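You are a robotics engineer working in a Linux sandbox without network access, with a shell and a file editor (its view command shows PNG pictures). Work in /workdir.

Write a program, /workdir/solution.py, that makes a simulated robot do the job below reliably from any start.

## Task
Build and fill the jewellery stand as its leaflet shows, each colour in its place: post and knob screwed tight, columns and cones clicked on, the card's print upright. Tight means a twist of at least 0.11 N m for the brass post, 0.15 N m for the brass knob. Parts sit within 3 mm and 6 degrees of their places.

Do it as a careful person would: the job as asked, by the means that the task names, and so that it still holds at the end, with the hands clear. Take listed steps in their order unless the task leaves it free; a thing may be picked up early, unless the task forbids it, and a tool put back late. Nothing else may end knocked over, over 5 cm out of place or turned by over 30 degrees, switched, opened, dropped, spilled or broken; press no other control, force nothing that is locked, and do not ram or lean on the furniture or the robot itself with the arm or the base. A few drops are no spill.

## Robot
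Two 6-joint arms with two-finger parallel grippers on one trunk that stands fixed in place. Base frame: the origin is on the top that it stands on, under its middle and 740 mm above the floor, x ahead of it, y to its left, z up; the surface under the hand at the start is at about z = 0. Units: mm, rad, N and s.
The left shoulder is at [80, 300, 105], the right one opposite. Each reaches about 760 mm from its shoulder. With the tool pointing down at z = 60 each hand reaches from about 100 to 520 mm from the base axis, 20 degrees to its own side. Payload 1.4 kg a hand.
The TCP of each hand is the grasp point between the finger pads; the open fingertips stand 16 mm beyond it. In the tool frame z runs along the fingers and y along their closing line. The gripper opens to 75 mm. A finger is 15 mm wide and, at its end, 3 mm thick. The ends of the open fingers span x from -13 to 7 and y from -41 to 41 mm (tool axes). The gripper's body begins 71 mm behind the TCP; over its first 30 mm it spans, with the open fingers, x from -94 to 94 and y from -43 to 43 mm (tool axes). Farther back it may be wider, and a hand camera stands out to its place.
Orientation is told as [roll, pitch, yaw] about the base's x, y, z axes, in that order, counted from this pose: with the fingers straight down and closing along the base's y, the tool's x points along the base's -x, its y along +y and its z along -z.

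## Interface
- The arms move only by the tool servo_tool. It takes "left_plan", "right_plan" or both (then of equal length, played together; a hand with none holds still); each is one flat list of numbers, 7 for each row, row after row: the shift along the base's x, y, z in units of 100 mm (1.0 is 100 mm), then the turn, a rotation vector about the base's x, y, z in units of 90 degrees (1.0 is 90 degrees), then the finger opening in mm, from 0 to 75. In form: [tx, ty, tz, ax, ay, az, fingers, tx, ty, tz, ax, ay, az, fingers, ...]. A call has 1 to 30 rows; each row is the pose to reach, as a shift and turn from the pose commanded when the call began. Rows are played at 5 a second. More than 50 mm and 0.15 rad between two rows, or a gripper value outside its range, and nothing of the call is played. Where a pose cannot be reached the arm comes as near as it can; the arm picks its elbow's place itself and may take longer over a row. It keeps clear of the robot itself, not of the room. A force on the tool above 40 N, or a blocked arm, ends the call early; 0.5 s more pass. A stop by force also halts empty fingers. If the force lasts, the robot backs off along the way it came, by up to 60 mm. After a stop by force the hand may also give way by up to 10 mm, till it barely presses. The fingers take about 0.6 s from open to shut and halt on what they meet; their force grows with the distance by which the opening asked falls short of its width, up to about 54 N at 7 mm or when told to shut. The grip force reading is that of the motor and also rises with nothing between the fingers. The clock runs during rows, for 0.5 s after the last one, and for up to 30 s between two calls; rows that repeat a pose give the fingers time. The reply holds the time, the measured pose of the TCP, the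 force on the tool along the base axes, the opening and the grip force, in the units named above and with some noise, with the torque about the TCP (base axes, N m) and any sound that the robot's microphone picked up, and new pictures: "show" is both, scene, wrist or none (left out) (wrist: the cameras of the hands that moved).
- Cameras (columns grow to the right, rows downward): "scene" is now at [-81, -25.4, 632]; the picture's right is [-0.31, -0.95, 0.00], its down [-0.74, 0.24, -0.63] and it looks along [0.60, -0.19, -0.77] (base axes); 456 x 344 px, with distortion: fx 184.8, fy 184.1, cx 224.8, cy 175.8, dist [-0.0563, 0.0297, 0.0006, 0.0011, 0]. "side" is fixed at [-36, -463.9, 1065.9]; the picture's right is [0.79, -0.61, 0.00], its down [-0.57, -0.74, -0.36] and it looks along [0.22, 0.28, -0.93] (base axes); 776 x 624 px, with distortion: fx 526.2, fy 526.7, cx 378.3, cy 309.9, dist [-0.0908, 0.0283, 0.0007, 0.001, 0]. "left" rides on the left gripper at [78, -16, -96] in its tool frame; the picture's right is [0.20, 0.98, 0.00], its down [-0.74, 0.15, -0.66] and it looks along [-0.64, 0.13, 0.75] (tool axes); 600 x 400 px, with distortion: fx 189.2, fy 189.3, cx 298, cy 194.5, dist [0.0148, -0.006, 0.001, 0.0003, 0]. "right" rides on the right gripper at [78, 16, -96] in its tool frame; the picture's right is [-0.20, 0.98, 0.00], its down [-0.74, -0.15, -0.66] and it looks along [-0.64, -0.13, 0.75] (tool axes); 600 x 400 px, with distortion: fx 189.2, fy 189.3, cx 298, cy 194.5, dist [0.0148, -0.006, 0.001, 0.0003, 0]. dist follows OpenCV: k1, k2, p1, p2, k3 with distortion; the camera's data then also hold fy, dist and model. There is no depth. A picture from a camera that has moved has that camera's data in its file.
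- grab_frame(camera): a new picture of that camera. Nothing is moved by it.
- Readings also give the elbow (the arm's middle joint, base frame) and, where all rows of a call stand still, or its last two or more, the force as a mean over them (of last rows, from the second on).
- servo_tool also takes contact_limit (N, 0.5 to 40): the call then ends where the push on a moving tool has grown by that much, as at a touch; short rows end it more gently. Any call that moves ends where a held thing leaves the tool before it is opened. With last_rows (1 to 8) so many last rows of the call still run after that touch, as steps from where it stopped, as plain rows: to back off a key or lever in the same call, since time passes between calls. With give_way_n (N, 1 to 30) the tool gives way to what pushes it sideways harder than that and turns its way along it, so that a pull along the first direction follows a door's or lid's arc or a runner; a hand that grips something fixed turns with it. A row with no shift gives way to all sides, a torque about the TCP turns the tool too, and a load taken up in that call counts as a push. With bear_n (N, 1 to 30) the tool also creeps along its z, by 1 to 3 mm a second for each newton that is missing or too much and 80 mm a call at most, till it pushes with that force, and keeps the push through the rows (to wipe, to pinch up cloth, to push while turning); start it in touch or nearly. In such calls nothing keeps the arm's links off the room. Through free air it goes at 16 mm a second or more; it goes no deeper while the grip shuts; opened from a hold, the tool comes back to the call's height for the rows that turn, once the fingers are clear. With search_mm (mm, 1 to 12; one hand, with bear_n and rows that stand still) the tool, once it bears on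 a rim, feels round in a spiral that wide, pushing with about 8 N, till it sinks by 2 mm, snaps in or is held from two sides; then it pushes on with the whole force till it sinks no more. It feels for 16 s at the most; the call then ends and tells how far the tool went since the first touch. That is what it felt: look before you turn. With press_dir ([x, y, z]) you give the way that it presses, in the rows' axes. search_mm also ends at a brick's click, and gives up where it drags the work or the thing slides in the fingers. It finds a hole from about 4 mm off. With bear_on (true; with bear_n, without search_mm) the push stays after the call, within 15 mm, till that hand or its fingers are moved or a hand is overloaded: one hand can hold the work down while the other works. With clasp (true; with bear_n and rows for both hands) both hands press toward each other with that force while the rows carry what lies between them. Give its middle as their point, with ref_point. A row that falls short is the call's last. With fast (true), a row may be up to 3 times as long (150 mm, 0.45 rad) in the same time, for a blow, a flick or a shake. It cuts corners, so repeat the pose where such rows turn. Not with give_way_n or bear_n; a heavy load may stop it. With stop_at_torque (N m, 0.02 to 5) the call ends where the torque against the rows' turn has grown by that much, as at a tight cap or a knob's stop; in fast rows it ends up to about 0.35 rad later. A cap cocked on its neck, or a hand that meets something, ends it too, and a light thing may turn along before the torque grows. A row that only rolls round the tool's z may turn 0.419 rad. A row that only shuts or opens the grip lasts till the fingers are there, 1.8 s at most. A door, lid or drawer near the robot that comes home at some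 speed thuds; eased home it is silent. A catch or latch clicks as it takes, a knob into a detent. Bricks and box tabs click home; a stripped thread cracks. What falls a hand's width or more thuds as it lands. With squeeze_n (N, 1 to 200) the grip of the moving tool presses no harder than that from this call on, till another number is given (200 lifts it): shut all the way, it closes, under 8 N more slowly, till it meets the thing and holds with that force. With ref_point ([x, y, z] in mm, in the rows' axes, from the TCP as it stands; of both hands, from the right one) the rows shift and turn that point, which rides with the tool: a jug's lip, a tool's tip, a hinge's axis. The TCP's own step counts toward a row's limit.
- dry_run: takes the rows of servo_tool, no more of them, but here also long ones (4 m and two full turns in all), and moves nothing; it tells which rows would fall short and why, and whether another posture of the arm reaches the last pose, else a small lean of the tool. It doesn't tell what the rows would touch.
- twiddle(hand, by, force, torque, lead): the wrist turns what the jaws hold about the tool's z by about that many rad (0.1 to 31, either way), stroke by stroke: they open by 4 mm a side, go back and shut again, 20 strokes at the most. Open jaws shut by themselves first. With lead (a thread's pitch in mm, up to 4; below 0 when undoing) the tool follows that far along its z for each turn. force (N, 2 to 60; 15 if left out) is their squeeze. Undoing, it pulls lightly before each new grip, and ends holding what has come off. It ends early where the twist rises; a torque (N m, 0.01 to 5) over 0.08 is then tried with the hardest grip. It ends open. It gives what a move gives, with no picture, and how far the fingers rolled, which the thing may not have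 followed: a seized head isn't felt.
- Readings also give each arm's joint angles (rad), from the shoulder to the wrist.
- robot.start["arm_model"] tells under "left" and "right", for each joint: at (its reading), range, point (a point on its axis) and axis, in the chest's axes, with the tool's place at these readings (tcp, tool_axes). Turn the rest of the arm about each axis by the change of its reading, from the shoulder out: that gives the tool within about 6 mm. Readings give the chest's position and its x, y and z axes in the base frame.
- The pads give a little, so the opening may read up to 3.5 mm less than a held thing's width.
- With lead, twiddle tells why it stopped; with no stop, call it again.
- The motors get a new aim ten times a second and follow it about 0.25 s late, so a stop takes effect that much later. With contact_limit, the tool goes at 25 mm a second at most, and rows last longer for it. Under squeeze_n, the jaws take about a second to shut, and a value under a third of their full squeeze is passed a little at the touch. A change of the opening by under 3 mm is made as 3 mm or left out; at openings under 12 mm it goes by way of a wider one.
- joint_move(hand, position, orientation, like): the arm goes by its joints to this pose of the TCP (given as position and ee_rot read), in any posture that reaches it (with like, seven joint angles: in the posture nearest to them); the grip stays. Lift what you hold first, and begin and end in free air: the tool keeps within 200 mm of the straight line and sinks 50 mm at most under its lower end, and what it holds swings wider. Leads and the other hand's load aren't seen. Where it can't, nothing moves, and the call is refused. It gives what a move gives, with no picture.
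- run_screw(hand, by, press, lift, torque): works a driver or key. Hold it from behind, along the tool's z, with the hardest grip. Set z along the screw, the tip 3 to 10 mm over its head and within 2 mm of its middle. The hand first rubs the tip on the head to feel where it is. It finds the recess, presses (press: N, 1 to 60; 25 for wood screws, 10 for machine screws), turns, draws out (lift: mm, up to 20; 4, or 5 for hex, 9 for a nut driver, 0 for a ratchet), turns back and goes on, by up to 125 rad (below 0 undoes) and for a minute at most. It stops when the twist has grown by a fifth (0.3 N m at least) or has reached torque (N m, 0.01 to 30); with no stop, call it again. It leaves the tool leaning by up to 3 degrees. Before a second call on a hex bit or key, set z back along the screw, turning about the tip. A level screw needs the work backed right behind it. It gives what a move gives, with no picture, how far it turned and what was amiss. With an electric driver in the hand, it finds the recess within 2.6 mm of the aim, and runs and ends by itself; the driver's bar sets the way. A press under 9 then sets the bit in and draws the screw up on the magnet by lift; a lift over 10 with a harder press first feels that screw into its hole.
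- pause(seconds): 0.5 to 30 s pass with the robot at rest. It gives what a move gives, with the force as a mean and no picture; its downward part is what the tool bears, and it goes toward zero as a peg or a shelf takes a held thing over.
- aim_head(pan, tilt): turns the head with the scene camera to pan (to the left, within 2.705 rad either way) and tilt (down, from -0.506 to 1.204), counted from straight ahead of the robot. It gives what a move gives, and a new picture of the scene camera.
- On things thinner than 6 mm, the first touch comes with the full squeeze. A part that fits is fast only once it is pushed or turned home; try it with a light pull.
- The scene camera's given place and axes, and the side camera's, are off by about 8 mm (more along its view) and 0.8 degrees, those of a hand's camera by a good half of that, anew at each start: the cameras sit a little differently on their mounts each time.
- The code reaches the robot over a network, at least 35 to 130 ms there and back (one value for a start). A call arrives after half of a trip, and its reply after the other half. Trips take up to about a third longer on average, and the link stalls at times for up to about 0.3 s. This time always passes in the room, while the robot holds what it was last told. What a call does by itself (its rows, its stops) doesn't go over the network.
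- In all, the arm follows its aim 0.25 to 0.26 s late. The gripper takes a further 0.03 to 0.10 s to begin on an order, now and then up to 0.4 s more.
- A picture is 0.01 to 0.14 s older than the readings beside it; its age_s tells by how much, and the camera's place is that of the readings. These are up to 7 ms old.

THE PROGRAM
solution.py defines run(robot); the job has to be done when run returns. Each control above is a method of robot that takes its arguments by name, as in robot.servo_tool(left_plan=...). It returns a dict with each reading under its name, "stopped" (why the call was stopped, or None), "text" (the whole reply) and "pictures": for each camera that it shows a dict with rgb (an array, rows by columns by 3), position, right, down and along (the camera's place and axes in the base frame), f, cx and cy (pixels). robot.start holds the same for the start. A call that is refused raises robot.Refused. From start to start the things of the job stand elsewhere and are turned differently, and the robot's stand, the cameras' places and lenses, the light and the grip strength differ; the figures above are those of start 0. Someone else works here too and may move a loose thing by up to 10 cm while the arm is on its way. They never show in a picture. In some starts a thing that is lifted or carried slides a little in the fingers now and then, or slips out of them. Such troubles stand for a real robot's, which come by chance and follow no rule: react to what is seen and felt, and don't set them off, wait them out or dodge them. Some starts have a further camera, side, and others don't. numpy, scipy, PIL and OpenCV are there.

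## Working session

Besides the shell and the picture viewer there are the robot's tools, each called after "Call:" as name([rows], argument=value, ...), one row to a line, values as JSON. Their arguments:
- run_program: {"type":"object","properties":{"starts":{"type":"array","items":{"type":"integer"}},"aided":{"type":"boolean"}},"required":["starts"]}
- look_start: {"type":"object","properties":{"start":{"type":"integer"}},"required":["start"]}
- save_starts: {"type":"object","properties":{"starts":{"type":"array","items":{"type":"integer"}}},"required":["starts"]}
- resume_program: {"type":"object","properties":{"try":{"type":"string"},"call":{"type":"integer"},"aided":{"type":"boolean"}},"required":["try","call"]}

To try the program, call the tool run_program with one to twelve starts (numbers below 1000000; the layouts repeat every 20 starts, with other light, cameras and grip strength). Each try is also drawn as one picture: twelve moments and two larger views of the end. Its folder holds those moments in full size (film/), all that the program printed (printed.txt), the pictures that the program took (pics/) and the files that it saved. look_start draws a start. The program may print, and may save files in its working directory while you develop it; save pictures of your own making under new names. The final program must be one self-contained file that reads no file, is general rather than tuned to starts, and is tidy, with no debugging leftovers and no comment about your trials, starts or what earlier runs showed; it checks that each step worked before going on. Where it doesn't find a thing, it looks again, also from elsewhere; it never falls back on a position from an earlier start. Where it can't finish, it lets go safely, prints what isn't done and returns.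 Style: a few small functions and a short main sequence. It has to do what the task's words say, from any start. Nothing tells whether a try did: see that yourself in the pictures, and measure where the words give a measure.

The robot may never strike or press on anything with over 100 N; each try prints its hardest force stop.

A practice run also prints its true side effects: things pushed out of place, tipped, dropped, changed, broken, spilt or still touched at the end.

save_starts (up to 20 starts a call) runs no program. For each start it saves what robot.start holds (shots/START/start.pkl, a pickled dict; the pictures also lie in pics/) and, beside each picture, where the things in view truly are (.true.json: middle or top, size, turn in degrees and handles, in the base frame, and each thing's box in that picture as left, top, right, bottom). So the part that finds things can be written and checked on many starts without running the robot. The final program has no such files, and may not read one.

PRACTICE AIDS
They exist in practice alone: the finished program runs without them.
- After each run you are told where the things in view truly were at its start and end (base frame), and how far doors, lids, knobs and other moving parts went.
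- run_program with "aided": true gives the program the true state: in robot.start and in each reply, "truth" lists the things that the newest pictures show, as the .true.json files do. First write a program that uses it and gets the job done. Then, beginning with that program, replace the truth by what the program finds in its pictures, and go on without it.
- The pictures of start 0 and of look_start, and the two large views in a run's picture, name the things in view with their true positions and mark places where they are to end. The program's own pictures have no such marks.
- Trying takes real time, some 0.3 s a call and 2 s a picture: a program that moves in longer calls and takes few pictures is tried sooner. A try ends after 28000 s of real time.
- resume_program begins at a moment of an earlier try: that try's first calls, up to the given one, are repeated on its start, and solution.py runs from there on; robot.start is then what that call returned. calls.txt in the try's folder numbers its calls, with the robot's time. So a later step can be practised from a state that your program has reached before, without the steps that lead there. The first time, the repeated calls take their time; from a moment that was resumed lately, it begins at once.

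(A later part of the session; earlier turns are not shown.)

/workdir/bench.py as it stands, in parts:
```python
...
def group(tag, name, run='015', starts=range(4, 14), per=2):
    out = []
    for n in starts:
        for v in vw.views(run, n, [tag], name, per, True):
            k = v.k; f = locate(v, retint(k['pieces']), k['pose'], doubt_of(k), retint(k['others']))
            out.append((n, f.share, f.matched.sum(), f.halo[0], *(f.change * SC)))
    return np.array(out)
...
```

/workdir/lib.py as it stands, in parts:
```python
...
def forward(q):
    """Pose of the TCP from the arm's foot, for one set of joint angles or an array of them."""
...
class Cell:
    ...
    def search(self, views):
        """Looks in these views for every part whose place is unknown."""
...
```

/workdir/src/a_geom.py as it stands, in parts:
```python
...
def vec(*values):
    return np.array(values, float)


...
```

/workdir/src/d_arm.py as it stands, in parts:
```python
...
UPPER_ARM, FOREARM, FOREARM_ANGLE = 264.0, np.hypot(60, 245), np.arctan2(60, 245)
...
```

```bash
cd /workdir; python3 - <<'E'
import glob,re
for f in sorted(glob.glob('runs/017_start*/dbg.txt')):
    S=[]
    L=open(f).read().split('\n')
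    for i,l in enumerate(L):
        w=l.split()
        if not w: continue
        if w[0]=='pick': p=' '.join(w[1:4]); pos=re.search(r'\[(.*?)\]',l).group(1).split()
        if w[0]=='sink': S.append('%s>%s(%s)'%(w[1],w[2],w[-1][:-1]))
        elif w[0]=='floor':
            if abs(float(w[1]))>3.9: print(f[14:-8],p,w[1],' '.join(S[-3:]),'|',L[i+2][:26].strip() if 'down' in L[i+2] else L[i+1][:30])
            S=[]
        else: S=[]
E
grep -h "engaged" runs/017_start*/dbg.txt >/dev/null; for n in 0 1 2 4 17 18; do sed -n '/^pick cone/,/^pick gold/p' runs/017_start$n/dbg.txt | grep "peck\|engaged\|press\|pull" | sed 's/  */ /g; s/\[ /[/g; s/ \]/]/g; s/ t[0-9]* F.*w[0-9.]* f[0-9]*//; s/ray.*//; s/heard.*/SNAP/' | tr -d '\n' | sed 's/ peck (0, 5)/\n/g' | cut -c1-330; echo; done | grep -v "^$" | head -18
```

```text
0 red bangle right 6.4 5.5>8.5(1.4) 2.5>4.2(1.4) -0.5>3.9(1.6) | down [-1.9  0.5 -0.4] t9
0 blue bangle right 12.8 11.5>12.9(1.0) 8.5>10.6(2.2) 5.5>10.3(1.6) | TROUBLE Trouble('the fingers d
0 white bangle left 15.0 14.5>14.7(0.1) 11.5>11.2(1.0) 8.5>12.5(1.1) | TROUBLE Trouble('the fingers d
0 purple bangle right 12.0 11.5>16.5(2.5) 8.5>10.4(2.7) 5.5>9.5(1.6) | TROUBLE Trouble('the fingers d
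17 pink ring right -4.8 -6.2>-6.6(5.5) -9.2>-6.8(5.3) -12.2>-7.0(7.9) | down [-1.9  0.7 -0.9] t1
2 white bangle left 9.4 5.5>10.4(1.4) 2.5>7.7(2.0) -0.5>6.9(2.5) | down [-1.  -0.8 -2.4] t1
2 white bangle left 8.4 5.5>5.4(1.8) 2.5>5.7(-0.6) -0.5>5.9(-0.3) | down [-0.5 -0.8 -0.3] t1
4 red bangle left 18.5 14.5>14.7(0.9) 11.5>16.0(-0.7) | TROUBLE Trouble('the fingers d
4 purple bangle right 17.7 14.5>14.4(0.4) 11.5>15.3(-0.1) 8.5>15.2(1.3) | TROUBLE Trouble('the fingers d
4 teal ring left 7.8 5.8>5.9(2.3) 2.8>5.7(9.7) -0.2>5.6(12.4) | down [-1.  -0.7  0.7] t2
 at [1.7 5. 11.1] depth -4.2 felt 0.0  peck (0, 0) at [-1.6 2.2 7.] depth -0.1 felt 4.2  peck (-1.5, 0) at [0.4 0.7 4.8] depth 2.1 felt 4.2  engaged [-3.2 2.2 6.]  press 15 [-0.9 0.5 -2.1]  press 21 [-1. 0.1 -3.5] SNAP
 at [0.4 5.5 10.1] depth -3.2 felt 0.0  peck (0, 0) at [2.1 -0.5 -1.9] depth 8.8 felt 3.2  engaged [-1.1 -0.2 1.5]  press 15 [-0.5 0.5 -2.4]  press 21 [-0.8 0.3 -3.6] SNAP
 at [0.1 3.9 10.2] depth -3.3 felt 0.0  peck (0, 0) at [1.4 -0.5 -1.9] depth 8.8 felt 3.3  engaged [-1.3 -0.1 1.8]  press 15 [0.3 -0.2 -2.2]  press 21 [-0.6 0.1 -3.6] SNAP
 at [-0.7 5.1 10.9] depth -4.0 felt 0.0  peck (0, 0) at [1.9 -0. -2.5] depth 9.4 felt 4.0  engaged [-1.1 0. 2.4]  press 15 [-0.8 -0.1 -3.6]  press 21 [-1.1 -0.8 -4.]  press 27 [-2.2 -0.9 -5.4] SNAP
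 at [-0.5 5.7 10.8] depth -3.9 felt 0.0  peck (0, 0) at [2. 0.1 -2.] depth 8.9 felt 3.9  engaged [-1.1 -0.3 2.1]  press 15 [-0.8 0.4 -2.6]  press 21 [-1.9 1.2 -4.2] SNAP
 at [0.8 0.7 0.5] depth 6.4 felt 0.0  peck (0, 0) at [-3.6 1.2 5.7] depth 1.2 felt -5.0  peck (-1.5, 0) at [-4.6 1.5 4.7] depth 2.2 felt -5.0  engaged [-0.3 0. 0.] 
 at [-0.6 5.6 8.9] depth -2.0 felt 0.0  peck (0, 0) at [1.7 0.2 -1.6] depth 8.5 felt 2.0  engaged [-0.3 -0.1 0.8]  press 15 [-0.1 -0. -2.1]  press 21 [-0.5 -0.2 -3.3] SNAP
 at [0.1 6.1 8.9] depth -2.0 felt 0.0  peck (0, 0) at [-0. -3.5 7.7] depth -0.8 felt 2.0  peck (-1.5, 0) at [-1.6 -2.1 7.] depth -0.1 felt 2.0  peck (1.5, 0) at [2.4 -0.6 -1.1] depth 8.0 felt 2.0  engaged [-0.4 -0.4 0.9]  press 15 [-0.6 0.3 -1.5]  press 21 [-1.2 0.2 -2.6] SNAP
 at [0.5 0.2 0.7] depth 6.2 felt 0.0  peck (0, 0) at [1.5 -1.6 14.1] depth -7.2 felt -5.0  peck (-1.5, 0) at [-1.1 -0.9 0.4] depth 6.5 felt 0.0  engaged [0.1 -0.1 0.7]  press 15 [0.3 -0.5 -0.3]  press 21 [-0.4 -1. -1.1] SNAP
 at [-1.6 6.3 9.9] depth -3.0 felt 0.0  peck (0, 0) at [0.8 0.6 -2.1] depth 9.0 felt 3.0  engaged [-1.2 0.9 2.]  press 15 [-0.2 1.2 -2.9]  press 21 [-1.3 1.1 -3.7]  press 27 [-2.4 1.3 -5.] SNAP
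 at [-2. 7.4 9.4] depth -2.5 felt 0.0  peck (0, 0) at [0.9 0.8 -1.5] depth 8.4 felt 2.5  engaged [-0.7 -0.4 1.2]  press 15 [-0.2 1.7 -2.]  press 21 [-1. 0.8 -3.3] SNAP
 at [0.5 0.9 1.2] depth 5.7 felt 0.0  peck (0, 0) at [2.1 1.9 13.1] depth -6.2 felt -5.0  peck (-1.5, 0) at [-0.9 0.9 0.1] depth 6.8 felt 0.0  engaged [-0.3 -0.3 0.5]  press 15 [-0.1 -1.1 -0.7]  press 21 [-1. -1.1 -1.8] SNAP
 at [0.3 4.9 10.2] depth -3.3 felt 0.0  peck (0, 0) at [1.3 -0.4 -1.2] depth 8.1 felt 3.3  engaged [-0.9 -0.1 2.2]  press 15 [-0.6 0.5 -1.6]  press 21 [-1.4 0.8 -2.8] SNAP
 at [0.7 5.6 10.2] depth -3.3 felt 0.0  peck (0, 0) at [-0.3 0.9 6.9] depth -0.0 felt 3.3  peck (-1.5, 0) at [-4.7 2.2 6.8] depth 0.1 felt 3.3  peck (1.5, 0) at [2.5 -0.7 -2.] depth 8.9 felt 3.3  engaged [-0.4 -0.4 1.8]  press 15 [-0.8 -0. -2.7]  press 21 [-1.5 0.3 -2.8]  press 27 [-2.9 -0.6 -5.5] SNAP
 at [0.7 5.1 9.8] depth -2.9 felt 0.0  peck (0, 0) at [0.7 -0.2 -1.8] depth 8.7 felt 2.9  engaged [-1.3 -0.1 1.9]  press 15 [-1.1 0.9 -2.2]  press 21 [-2.7 1.3 -4.4] SNAP
 at [-0. 5.4 9.9] depth -3.0 felt 0.0  peck (0, 0) at [-0.5 -0.2 6.8] depth 0.1 felt 3.0  peck (-1.5, 0) at [-1.5 -0.6 6.9] depth 0.0 felt 3.0  peck (1.5, 0) at [2.3 -0.6 -1.8] depth 8.7 felt 3.0  engaged [-0.6 -0.3 2.]  press 15 [0. -0.5 -2.3]  press 21 [-0.3 -1. -3.5] SNAP
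 at [-0.5 4.9 9.5] depth -2.6 felt 0.0  peck (0, 0) at [0.7 -2.4 7.2] depth -0.3 felt 2.6  peck (-1.5, 0) at [-1.6 0.3 6.7] depth 0.2 felt 2.6  peck (1.5, 0) at [2. -0.6 -1.9] depth 8.8 felt 2.6  engaged [-0.8 -0.1 1.4]  press 15 [-0.2 -0.3 -2.2]  press 21 [-0.7 0.4 -3.3] SNAP
 at [0.2 5.2 9.] depth -2.1 felt 0.0  peck (0, 0) at [1.5 -0.8 -1.4] depth 8.3 felt 2.1  engaged [0.1 -0.4 0.5]  press 15 [-0.3 1. -1.8]  press 21 [-0.6 0.5 -3.2] SNAP
```

```bash
cd /workdir; cat > fr.py <<'E'
import pickle,glob,sys
from lib import *
def load(run):
    M=[]
    for f in sorted(glob.glob(f'runs/{run}_start*/moves.pkl')):
        n=int(f.split('start')[1].split('/')[0]); h=open(f,'rb')
        while True:
            try: M.append((n,)+pickle.load(h))
            except Exception: break
    return M
if __name__=='__main__':
    M=[m for m in load(sys.argv[1]) if not m[2] and m[3]]
    n=np.array([m[0]*2+(m[1]=='left') for m in M]); start=np.array([m[4] for m in M]); way=np.array([m[6] for m in M]); aim=np.array([m[8] for m in M]); q=np.array([m[9] for m in M]); pace=np.array([m[12] for m in M])
    moved=q-start[:,1]; lag=(aim-q)*1e3; r=np.hypot(*forward(q)[0][:,:2].T)
    print(len(M))
    for j in range(6):
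        print('joint',j+1)
        for lo,hi in ((0.0005,.004),(.004,.01),(.01,.03),(.03,.1),(.1,9)):
            s=''
            for w in (1,-1):
                k=(way[:,j]==w)&(moved[:,j]*w>lo)&(moved[:,j]*w<=hi)
                s+='  n%4d %6.1f sd %4.1f'%(k.sum(),lag[k,j].mean(),lag[k,j].std())
            print('  moved',lo,s)
        k=(way[:,j]!=0)&(abs(moved[:,j])<.0005); print('  stuck',k.sum(),'of',(way[:,j]!=0).sum(),np.percentile((lag*way)[k,j],[10,50,90,99]))
E
python3 fr.py 017
```

```text
3760
joint 1
  moved 0.0005   n 114    7.0 sd  3.0  n  57   -6.1 sd  4.5
  moved 0.004   n 247    6.8 sd  2.9  n 236   -6.8 sd  3.6
  moved 0.01   n 290    5.8 sd  4.3  n 349   -5.2 sd  4.1
  moved 0.03   n 162    5.8 sd  4.6  n  61   -5.8 sd  6.1
  moved 0.1   n 593    4.2 sd  4.4  n 396   -2.5 sd  6.1
  stuck 38 of 2568 [ 3.1  7.   9.8 11.8]
joint 2
  moved 0.0005   n 239   15.7 sd  4.6  n 213  -22.7 sd  6.3
  moved 0.004   n 236   13.8 sd  5.3  n 278  -20.7 sd  6.7
  moved 0.01   n 248   10.8 sd  5.3  n 428  -18.0 sd  7.7
  moved 0.03   n  85   11.1 sd  6.4  n 214  -16.2 sd  6.3
  moved 0.1   n 451   12.2 sd  6.8  n 362  -10.0 sd  7.1
  stuck 72 of 3137 [10.9 19.3 28.4 36. ]
joint 3
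  moved 0.0005   n 186   14.5 sd  7.8  n 161  -17.5 sd  6.7
  moved 0.004   n 267   12.4 sd  6.0  n 166  -15.0 sd  6.8
  moved 0.01   n 382   12.0 sd  7.2  n 254  -15.3 sd  8.1
  moved 0.03   n 192   11.9 sd  8.3  n 300  -15.0 sd  7.3
  moved 0.1   n 432   12.8 sd  9.9  n 502  -16.7 sd 11.3
  stuck 77 of 3258 [ 6.6 15.3 24.5 43.9]
joint 4
  moved 0.0005   n 145    9.1 sd  6.2  n 168  -14.0 sd  8.0
  moved 0.004   n 227    8.5 sd  5.6  n 256  -13.3 sd  7.7
  moved 0.01   n 316    7.0 sd  6.6  n 288  -12.2 sd  7.1
  moved 0.03   n 333    9.1 sd  6.8  n 314  -13.5 sd  7.0
  moved 0.1   n 431   10.4 sd  7.3  n 305  -17.2 sd  8.1
  stuck 75 of 3274 [ 1.4 11.1 19.3 38.8]
joint 5
  moved 0.0005   n 230   10.3 sd  3.0  n 230  -10.4 sd  3.8
  moved 0.004   n 301    9.2 sd  3.8  n 275   -9.8 sd  4.8
  moved 0.01   n 299    8.0 sd  4.5  n 168   -6.0 sd  7.2
  moved 0.03   n 158    8.5 sd  5.1  n 137   -8.9 sd  6.8
  moved 0.1   n 169   11.7 sd  4.3  n 148  -12.0 sd  3.3
  stuck 89 of 2251 [ 7.5 10.8 14.8 30.9]
joint 6
  moved 0.0005   n 226    9.1 sd  4.8  n 243  -11.4 sd  5.3
  moved 0.004   n 247    9.1 sd  5.0  n 261  -10.4 sd  5.4
  moved 0.01   n 210    9.1 sd  5.4  n 214   -9.5 sd  6.1
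  moved 0.03   n 178    9.0 sd  7.0  n 136   -9.8 sd  6.6
  moved 0.1   n 322   12.9 sd  6.4  n 475  -15.6 sd  6.0
  stuck 73 of 2644 [ 5.2 11.8 17.1 21.7]
```

```bash
cd /workdir; cat > fr2.py <<'E'
from fr import *
M=[m for m in load(sys.argv[1]) if not m[2] and m[3]]
n=np.array([m[0]*2+(m[1]=='left') for m in M]); start=np.array([m[4] for m in M]); way=np.array([m[6] for m in M]); aim=np.array([m[8] for m in M]); q=np.array([m[9] for m in M]); pace=np.array([m[12] for m in M])
last=np.array([m[5][-1]-(m[5][-2] if len(m[5])>1 else m[4][1]) for m in M]); npath=np.array([len(m[5]) for m in M])
moved=q-start[:,1]; lag=(aim-q)*1e3
s2,s3,s4=np.sin(q[:,1]),np.sin(q[:,1]+q[:,2]-FOREARM_ANGLE),np.sin(q[:,1:4].sum(1))
tcp,R=forward(q); com=tcp+R@vec(-30,0,-110); out=np.hypot(*com[:,:2].T)
load_={1:(out-20)/300,2:(out-20-264*s2)/300,3:(out-20-264*s2-FOREARM*s3)/100}
for j in range(6):
    w=way[:,j]; k=(w!=0)&(last[:,j]*w>0)&(moved[:,j]*w>0.001)
    size=np.exp(-abs(last[:,j])/0.008); big=(abs(last[:,j])>0.1)*1.
    L=load_.get(j,0*w)
    F=np.c_[w*0+1,L,w,w*abs(L),w*size,w*big]
    c=np.linalg.lstsq(F[k],lag[k,j],rcond=None)[0]; res=lag[:,j]-F@c
    print('joint',j+1,'1,L,w,w|L|,small,big',c,'sd %.1f'%res[k].std())
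    rows=[];rr=np.zeros(len(w))
    for a in np.unique(n):
        kk=k&(n==a)
        if kk.sum()<60: continue
        G=np.c_[F[:,:2],F[:,2:]@c[2:]]; d=np.linalg.lstsq(G[kk],lag[kk,j],rcond=None)[0]; rr[kk]=lag[kk,j]-G[kk]@d; rows.append([a,*d[:2],d[2]*10,rr[kk].std()])
    rows=np.array(rows); print('   per arm: sd of const, L, scale*10:',rows[:,1:4].std(0),'resid',rows[:,4].mean(0).round(1),'scales',rows[:,3].round().astype(int), 'small-move resid %.1f big %.1f'%(rr[k&(rr!=0)&(big==0)].std(),rr[k&(rr!=0)&(big==1)].std()))
E
python3 fr2.py 017
```

```text
joint 1 1,L,w,w|L|,small,big [ 0.3  0.   6.7  0.  -1.8 -3.5] sd 4.5
   per arm: sd of const, L, scale*10: [1.  0.  1.4] resid 3.7 scales [12 12 11  9 12  9 11  8 11 10  9] small-move resid 3.7 big 5.0
joint 2 1,L,w,w|L|,small,big [ 3.2 -6.2  0.9 15.8  0.2 -2.8] sd 5.6
   per arm: sd of const, L, scale*10: [2.7 2.9 0.3] resid 4.9 scales [10 10 10 10 10 11 10 10 10  9 10 10 10] small-move resid 4.7 big 6.1
joint 3 1,L,w,w|L|,small,big [ 12.7 -16.6   9.8   5.9  -3.4   0.1] sd 8.5
   per arm: sd of const, L, scale*10: [14.2 17.1  0.6] resid 6.5 scales [10 10 10 10 10 10 10 11 10 11 10 10  9] small-move resid 6.4 big 9.5
joint 4 1,L,w,w|L|,small,big [-2.4 -1.5 11.   6.4 -3.5  1.9] sd 7.0
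   per arm: sd of const, L, scale*10: [3.5 5.1 0.7] resid 5.7 scales [10 10 10 10  9 10 11 10 12  9 11 11 10] small-move resid 6.0 big 6.7
joint 5 1,L,w,w|L|,small,big [ 0.   0.   9.4  0.  -0.7  2.6] sd 4.9
   per arm: sd of const, L, scale*10: [1.5 0.  0.7] resid 4.3 scales [11 11 10 11 10 10  9  9] small-move resid 4.6 big 3.5
joint 6 1,L,w,w|L|,small,big [-1.3  0.  12.1  0.  -4.3  3.1] sd 5.8
   per arm: sd of const, L, scale*10: [2.2 0.  1. ] resid 4.5 scales [ 9 11  9 10 11 11 11 11 10 11  8] small-move resid 4.8 big 5.6
```

```bash
cd /workdir; wc -l src/*.py; cat build.sh; cat dev_tail.py
```

```text
  121 src/a_geom.py
  232 src/b_shapes.py
  251 src/c_vision.py
  309 src/d_arm.py
   74 src/e_plan.py
  231 src/f_cell.py
  180 src/g_hand.py
  265 src/h_steps.py
   55 src/z_main.py
 1718 total
#!/bin/bash
# usage: build.sh [body]   (default: src/z_main.py)
cd /workdir
cat src/[a-y]_*.py > lib.py
cat lib.py ${1:-src/z_main.py} > solution.py
python3 -m py_compile solution.py
import os, traceback
def run(robot):
    cell, failed = Cell(robot), []
    try:
        persist(cell, Cell.survey, attempts=2)
        for step in leaflet_steps():
            if failed and failed[-1] in ('post', 'dish') and step.piece.name in ('dish', 'knob'): continue
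            try: persist(cell, assemble, step, attempts=4)
            except Trouble as t:
                say("FAILED", step.piece.name, t); failed.append(step.piece.name)
                if len(failed) > 2: break
                persist(cell, finish, attempts=2)
        persist(cell, finish, attempts=2)
    except Exception: say("CRASH", traceback.format_exc()[-900:])
    say("END", failed, "t%.0f" % cell.arm.reply["time"], "cpu %.0f" % __import__("time").process_time())
```

```bash
cd /workdir; cat src/a_geom.py src/b_shapes.py
```

```text
"""Builds and fills the jewellery stand.

The arms' readings are a few degrees off, so each arm first calibrates itself
against the marble base. Every part is then found, gripped and set down by
fitting its known outline to the pictures of the hand camera.
Lengths are in mm, angles in rad. A pose is (position, rotation matrix).
"""
import contextlib
import functools
import itertools

import cv2
import numpy as np
from scipy.linalg import block_diag
from scipy.spatial.transform import Rotation

UP = np.array([0.0, 0.0, 1.0])
EYE = np.eye(3)
ORIGIN = (np.zeros(3), EYE)


class Trouble(Exception):
    """A step did not work."""


# ---------------------------------------------------------------- geometry

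def vec(*values):
    return np.array(values, float)


def unit(v):
    return v / (np.linalg.norm(v, axis=-1, keepdims=True) + 1e-12)


def rot(rotvec):
    return cv2.Rodrigues(np.asarray(rotvec, float))[0]


def rotvec(R):
    return Rotation.from_matrix(R).as_rotvec()


def about(axis, angle):
    """Rotation matrices about coordinate axis 0, 1 or 2, for an angle or an array of them."""
    c, s = np.cos(angle), np.sin(angle)
    i, j = (axis + 1) % 3, (axis + 2) % 3
    R = np.zeros(np.shape(angle) + (3, 3))
    R[..., axis, axis] = 1
    R[..., i, i], R[..., j, j], R[..., j, i], R[..., i, j] = c, c, s, -s
    return R


def wrap(angle):
    return (angle + np.pi) % (2 * np.pi) - np.pi


def compose(a, b):
    return a[0] + a[1] @ b[0], a[1] @ b[1]


def inverse(a):
    return -a[1].T @ a[0], a[1].T


def apply(pose, points):
    return np.asarray(points, float) @ pose[1].T + pose[0]


def nudged(pose, change):
    """The pose shifted by change[:3] and turned about its own origin by change[3:]."""
    return pose[0] + change[:3], rot(change[3:]) @ pose[1]


def difference(a, b):
    return np.r_[a[0] - b[0], rotvec(a[1] @ b[1].T)]


def slopes(function, size, step=1e-5):
    """Jacobian of a function at the zero vector of this size."""
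    at_zero = function(np.zeros(size))
    return np.array([(function(e * step) - at_zero) / step for e in np.eye(size)]).T


def lifted(pose, height):
    return pose[0] + UP * height, pose[1]


def over(pose, rise):
    """From where the hand comes down to this pose, or these: straight, or from the front if it leans far back."""
    x = pose[1][..., 0]
    return pose[0] + rise * (UP - 0.5 * level(x) * (x[..., 2:] > 0.6)), pose[1]


def level(v):
    return v * [1, 1, 0]


def stacked(poses):
    return tuple(np.array(column) for column in zip(*poses))


def yaw_of(R):
    return np.arctan2(R[1, 0], R[0, 0])


def hand_axes(yaw, lean):
    """Tool axes with the camera behind the fingers as seen along yaw, the fingertips leaning forward."""
    return about(2, yaw) @ about(1, np.pi - np.asarray(lean))


def heading(R):
    """Yaw and lean of tool axes."""
    return np.arctan2(-R[0, 1], R[1, 1]), np.arctan2(-R[2, 0], -R[2, 2])
import pickle #D
np.set_printoptions(precision=1, suppress=True, linewidth=200, legacy='1.25') #D
def say(*a): print(*a, file=open('dbg.txt', 'a')) #D
SC = vec(1, 1, 1, 1e3, 1e3, 1e3) #D
def brief(r, s='right'): return 't%.0f F%s M%s w%.1f f%.0f %s' % (r['time'], r[s+'_force'], r[s+'_moment'], r[s+'_grip_width'], r[s+'_grip_force'], ' '.join(l for l in r['text'].split('\n') if not l.startswith(('left_', 'right_', 'chest', 'head', 'time')) and 'allow a turn' not in l)[:200]) #D
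def flat(x): return ('T', x.name, [k for k, v in globals().items() if v is x.shape][:1], x.tint, x.pose) if isinstance(x, Thing) else [flat(y) for y in x] if isinstance(x, list) else x #D
def keep(tag, view, **k): pickle.dump((tag, view.arm.reply['time'], {**view.picture, 'rgb': cv2.imencode('.png', view.picture['rgb'])[1]}, view.pose, cv2.imencode('.png', np.uint8(view.free))[1], {n: flat(x) for n, x in k.items()}), open('views.pkl', 'ab')) #D

# ---------------------------------------------------------------- the kit

class Lathe:
    """A round part: its profile and that of its bore, each as (radius, height) from the foot up."""

    def __init__(self, profile, bore=()):
        self.profile, self.bore, self.step = np.array(profile, float), np.reshape(bore, (-1, 2)), 1.5
        self.radius, self.height = self.profile.max(0)
        self.walls = np.array([(*a, *b) for a, b in zip(self.profile, self.profile[1:]) if b[1] > a[1]])

    def depth(self, eye, points, grow=0.0):
        """After how many lengths the rays from the eye to the points meet the part (in its own frame); inf if never."""
        (x, y, z), (dx, dy, dz), (r0, z0, r1, z1) = eye, (points - eye + 1e-9).T[..., None], self.walls.T
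        slope = (r1 - r0) / (z1 - z0)
        r, dr = r0 + grow + slope * (z - z0), slope * dz
        a, b, c = dx * dx + dy * dy - dr * dr, x * dx + y * dy - r * dr, x * x + y * y - r * r
        first, last = np.sort([(z0 - z) / dz, (z1 - z) / dz], 0)
        square = b * b - a * c
        side = np.where(square > 0, (-b - np.sqrt(np.abs(square))) / a, np.inf)
        t = np.where((a * first + 2 * b) * first + c <= 0, first, side)
        t = np.where((t >= first) & (t <= last) & (t > 0), t, np.inf).min(1)
        across = (self.bore[:, 1] - z) / dz
        through = (np.hypot(x + across * dx, y + across * dy) <= self.bore[:, 0] - grow).all(1) & bool(self.bore.size)
        return np.where(through, np.inf, t)

    def distance(self, points):
        rho, z = np.hypot(points[..., :1], points[..., 1:2]), points[..., 2:]
        radii, levels = self.profile.T
        aside = np.maximum(rho - np.maximum(radii[1:], radii[:-1]), 0)
        return np.hypot(aside, np.maximum(np.maximum(levels[:-1] - z, z - levels[1:]), 0)).min(-1)

    def balls(self):
        """Small balls (x, y, z, radius) that stand for its surface."""
        a = np.linspace(0, 2 * np.pi, 4 + int(self.radius / 3), endpoint=False)
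        rims = np.vstack([np.linspace(wall[:2], wall[2:], 2 + int((wall[3] - wall[1]) / 14)) for wall in self.walls])
        return np.vstack([np.c_[r * np.cos(a), r * np.sin(a), z + 0 * a, 0 * a] for r, z in rims])

    def outline(self, eye, step=1.5):
        """Points of the outline seen from the eye, and their outward normals; but for a bored part's glossy underside."""
        facing, away = np.arctan2(eye[1], eye[0]), np.hypot(eye[0], eye[1])
        points, tangents = [], []
        for r, z in np.vstack([self.profile, self.bore]):
            a = facing + np.linspace(0, 2 * np.pi, max(10 if r > 5 or not self.bore.size else 40, int(2 * np.pi * r / step)), endpoint=False)
            points.append(np.c_[r * np.cos(a), r * np.sin(a), z + 0 * a])
            tangents.append(np.c_[-np.sin(a), np.cos(a), 0 * a])
        for (r0, z0), (r1, z1) in zip(self.profile, self.profile[1:]):
            slope = (r1 - r0) / max(z1 - z0, 1e-6)
            reach, n = r0 + slope * (eye[2] - z0), int((z1 - z0) / step)
            if n and abs(reach) < away:
                z = z0 + (z1 - z0) * (np.arange(n) + 0.5) / n
                r = r0 + slope * (z - z0)
                for a in facing + np.arccos(reach / away) * vec(1, -1):
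                    points.append(np.c_[r * np.cos(a), r * np.sin(a), z])
                    tangents.append(np.tile([slope * np.cos(a), slope * np.sin(a), 1], (n, 1)))
        points = np.vstack(points)
        normals = unit(np.cross(points - eye, np.vstack(tangents)))
        ahead, behind = (self.depth(eye, points + s * normals) < np.inf for s in (0.25, -0.25))
        normals[ahead] *= -1
        mirroring = bool(self.bore.size) & (np.hypot(*points.T[:2]) > max(self.radius - 3.5, 20)) & (normals[:, 2] < -0.3)
        mirroring &= (normals * points)[:, :2].sum(1) > 0
        keep = (ahead != behind) & ~mirroring
        return points[keep], normals[keep]


class Block:
    """A box standing on its foot, with chamfers along its top and bottom."""

    def __init__(self, length, width, low, high, chamfer=0.0):
        self.half, self.low, self.height, self.chamfer = vec(length, width) / 2, low, high, chamfer
        self.radius, self.step = np.linalg.norm(self.half), max(1.5, length / 100)

    def distance(self, points):
        inside = np.clip(points, np.r_[-self.half, self.low], np.r_[self.half, self.height])
        return np.linalg.norm(points - inside, axis=-1)

    def balls(self):
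        xs = np.linspace(-self.half[0], self.half[0], 7)
        return np.array(list(itertools.product(xs, [0], np.linspace(self.low, self.height, 4), [self.half[1]])))

    def depth(self, eye, points, grow=0.0):
        ray = points - eye + 1e-9
        a = (np.r_[-self.half - grow, self.low] - eye) / ray
        b = (np.r_[self.half + grow, self.height + grow] - eye) / ray
        enter, leave = np.minimum(a, b).max(1), np.maximum(a, b).min(1)
        return np.where((enter < leave) & (leave > 0), enter, np.inf)

    def outline(self, eye, step=1.5):
        c, points, normals = self.chamfer, [], []
        for axis, sign in itertools.product((0, 1), (1, -1)):
            out, along, half = sign * EYE[axis], EYE[1 - axis], self.half[axis]
            corners = np.array([(half - c, self.low), (half, self.low + c),
                                (half, self.height - c), (half - c, self.height)])
            d, z = corners[np.argmax((corners[:, 0] - eye @ out) / (eye[2] - corners[:, 1]))]
            end = self.half[1 - axis] - 2 * c - 1
            line = d * out + z * UP + np.arange(-end, end, step)[:, None] * along
            normal = unit(np.cross(line - eye, along))
            points.append(line)
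            normals.append(normal * np.sign(normal @ out)[:, None])
        for corner in itertools.product((1, -1), (1, -1)):
            z = np.arange(self.low + c + 1, self.height - c - 1, step)
            line = np.c_[np.tile(self.half * corner, (len(z), 1)), z]
            normal = unit(np.cross(line - eye, UP))
            normal *= np.sign(normal[:, :2] @ (self.half * corner))[:, None]
            free = self.depth(eye, line + 0.25 * normal) == np.inf
            points.append(line[free])
            normals.append(normal[free])
        return np.vstack(points), np.vstack(normals)


class Jaws:
    """The edges of the fingers that a hand camera sees, in the tool frame."""
    radius, height, step = 60, 0, 1.5
    # from, to, the stretch between them that is used, outward; y counts from the pad
    EDGES = [((7.81, 1.02, 16), (7.98, 6.48, -14.87), (0.15, 0.8, 10), (0, 1, 0)),
             ((7.98, 6.48, -14.87), (8.14, 21.88, -52.25), (0.15, 0.9, 20), (0, 1, 0)),
             ((-5.19, -1.15, 10.54), (-40.49, 1.05, -28.96), (0.2, 1, 20), (0, -1, 0)),
             ((4.8, 0.8, 16), (4.8, 1, 16), (0, 1, 3), (1, 0, 1))]

    def __init__(self, opening):
        self.opening = opening

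    def outline(self, eye, step=None):
        points, normals = [], []
        for (a, b, stretch, outward), mirror in itertools.product(self.EDGES, (vec(1, 1, 1), vec(1, -1, 1))):
            a, b = (mirror * (vec(0, self.opening / 2, 0) + end) for end in (a, b))
            points.append(a + np.linspace(*stretch)[:, None] * (b - a))
            normal = unit(np.cross(points[-1] - eye, b - a))
            normals.append(normal * np.sign(normal @ (mirror * outward))[:, None])
        return np.vstack(points), np.vstack(normals)


TOP = 18.0
SLAB = Block(299.6, 169.6, 2, TOP, 2)
SLOT = Block(67.5, 13.7, 0, 11.4)
BIG_PEG = Lathe([(5.7, 0), (5.7, 17.8), (4, 19.5)])
SMALL_PEG = Lathe([(3.75, 0), (3.75, 7.9)])
STUD = Lathe([(2.95, 0), (2.95, 10.1), (2.6, 10.4)])
POST = Lathe([(10.7, 0), (10.7, 22), (7.35, 22), (7.35, 85.3), (10.55, 85.3), (10.55, 90.3), (2.65, 90.3), (2.65, 104.2)])
DISH = Lathe([(34.1, 0), (34.4, 4), (36.4, 14.2), (35.6, 15.2)], [(4.1, 0), (4.1, 2.3)])
KNOB = Lathe([(7.6, 0), (7.6, 16.8), (11.3, 16.8), (12.35, 19), (12.35, 29.6), (11.5, 30.5)])
COLUMN = Lathe([(24.7, 0), (24.7, 69), (19, 81.5)])
CONE = Lathe([(13.7, 0), (13.7, 10.5), (6.7, 10.5), (6.7, 29), (2.7, 44)])
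BANGLE = Lathe([(32.9, 0), (34.2, 3), (35, 8), (34.2, 13), (32.9, 16)], [(29.6, 0), (28.4, 3), (28, 8), (28.4, 13), (29.6, 16)])
RING = Lathe([(10.8, 0), (11.55, 2.5), (11.55, 7.5), (10.8, 10)], [(9.8, 0), (8.1, 2.5), (8.1, 7.5), (9.8, 10)])
CARD = Block(60, 3, 0, 45)
BOARD = Block(92, 112, 0, 7.5)
LEAFLET = Block(418, 297, 0, 3)

# Places on the base, in its own frame: x to the right, y to the back.
POST_PLACE = vec(0, 40, TOP)
COLUMN_PLACES = [vec(-100, 35, TOP), vec(100, 35, TOP)]
CONE_PLACES = [vec(-110, -50, TOP), vec(-55, -50, TOP), vec(0, -50, TOP)]
CARD_PLACE = vec(95, -55, TOP)


class Thing:
    """A shape of some tint at a pose."""

    def __init__(self, name, shape, tint, position=(0, 0, 0), axes=EYE):
        self.name, self.shape, self.tint = name, shape, tint
        self.pose = (np.array(position, float), axes)

    def at(self, pose):
        return Thing(self.name, self.shape, self.tint, *pose)

    def carried(self, frame):
        """This thing, given in a frame, as it stands where that frame is given."""
        return self.at(compose(frame, self.pose))

    def outline(self, eye, step=1.5):
        points, normals = self.shape.outline(apply(inverse(self.pose), eye), step)
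        return apply(self.pose, points), normals @ self.pose[1].T

    def depth(self, eye, points):
        back = inverse(self.pose)
        return self.shape.depth(apply(back, eye), apply(back, points), 1.2)

    def may_hide(self, eye, other):
        """A quick test whether the two can overlap as seen from the eye."""
        rays = [apply(t.pose, UP * t.shape.height / 2) - eye for t in (self, other)]
        sizes = [np.hypot(t.shape.radius, t.shape.height / 2) + 3 for t in (self, other)]
        wide = sum(np.arcsin(min(1, size / np.linalg.norm(ray))) for size, ray in zip(sizes, rays))
        return np.arccos(min(1, unit(rays[0]) @ unit(rays[1]))) < wide

    def distance(self, points):
        return self.shape.distance(apply(inverse(self.pose), points))

    @property
    def balls(self):
        balls = self.shape.balls()
        return np.c_[apply(self.pose, balls[:, :3]), balls[:, 3]]

    @property
    def top(self):
        return self.balls[:, 2].max()


class Part:
    """A loose thing, or several that stand together, and where it was last seen."""

    def __init__(self, *pieces, pose=None):
        self.pieces, self.pose, self.found = list(pieces), pose, pose is not None
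        self.handled, self.dropped, self.phantoms = False, False, []

    def piece(self, name):
        return next((piece for piece in self.pieces if piece.name == name), None)

    def things(self):
        return [piece.carried(self.pose) for piece in self.pieces] if self.pose else []

    def lose(self):
        self.found, self.dropped = False, self.handled
        self.phantoms.append(self.pose[0])


def bare_base():
    """The pieces of the empty base, in its own frame."""
    pegs = [(BIG_PEG, p) for p in COLUMN_PLACES] + [(SMALL_PEG, p) for p in CONE_PLACES] + [(STUD, POST_PLACE)]
    return [Thing("slab", SLAB, "light"), Thing("slot", SLOT, "brass", CARD_PLACE)] + [
        Thing("peg", shape, "brass", place) for shape, place in pegs]


def kit():
    """The loose parts, the more telling ones first."""
    holder = Part(Thing("holder", BOARD, "wood"), Thing("post", POST, "brass", (0, 31, 8)),
                  Thing("card", CARD, "light", (0, -35, 8)))
    things = [Thing("column", COLUMN, "black")] * 2 + [Thing("dish", DISH, "mint")] + [Thing("cone", CONE, "black")] * 3
    things += [Thing(tint + " bangle", BANGLE, tint) for tint in ("red", "blue", "yellow", "green", "purple")]
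    things += [Thing("white bangle", BANGLE, "light"), Thing("knob", KNOB, "brass"), Thing("gold ring", RING, "brass"),
               Thing("pink ring", RING, "pink"), Thing("teal ring", RING, "teal")]
    return [holder] + [Part(thing) for thing in things]
```

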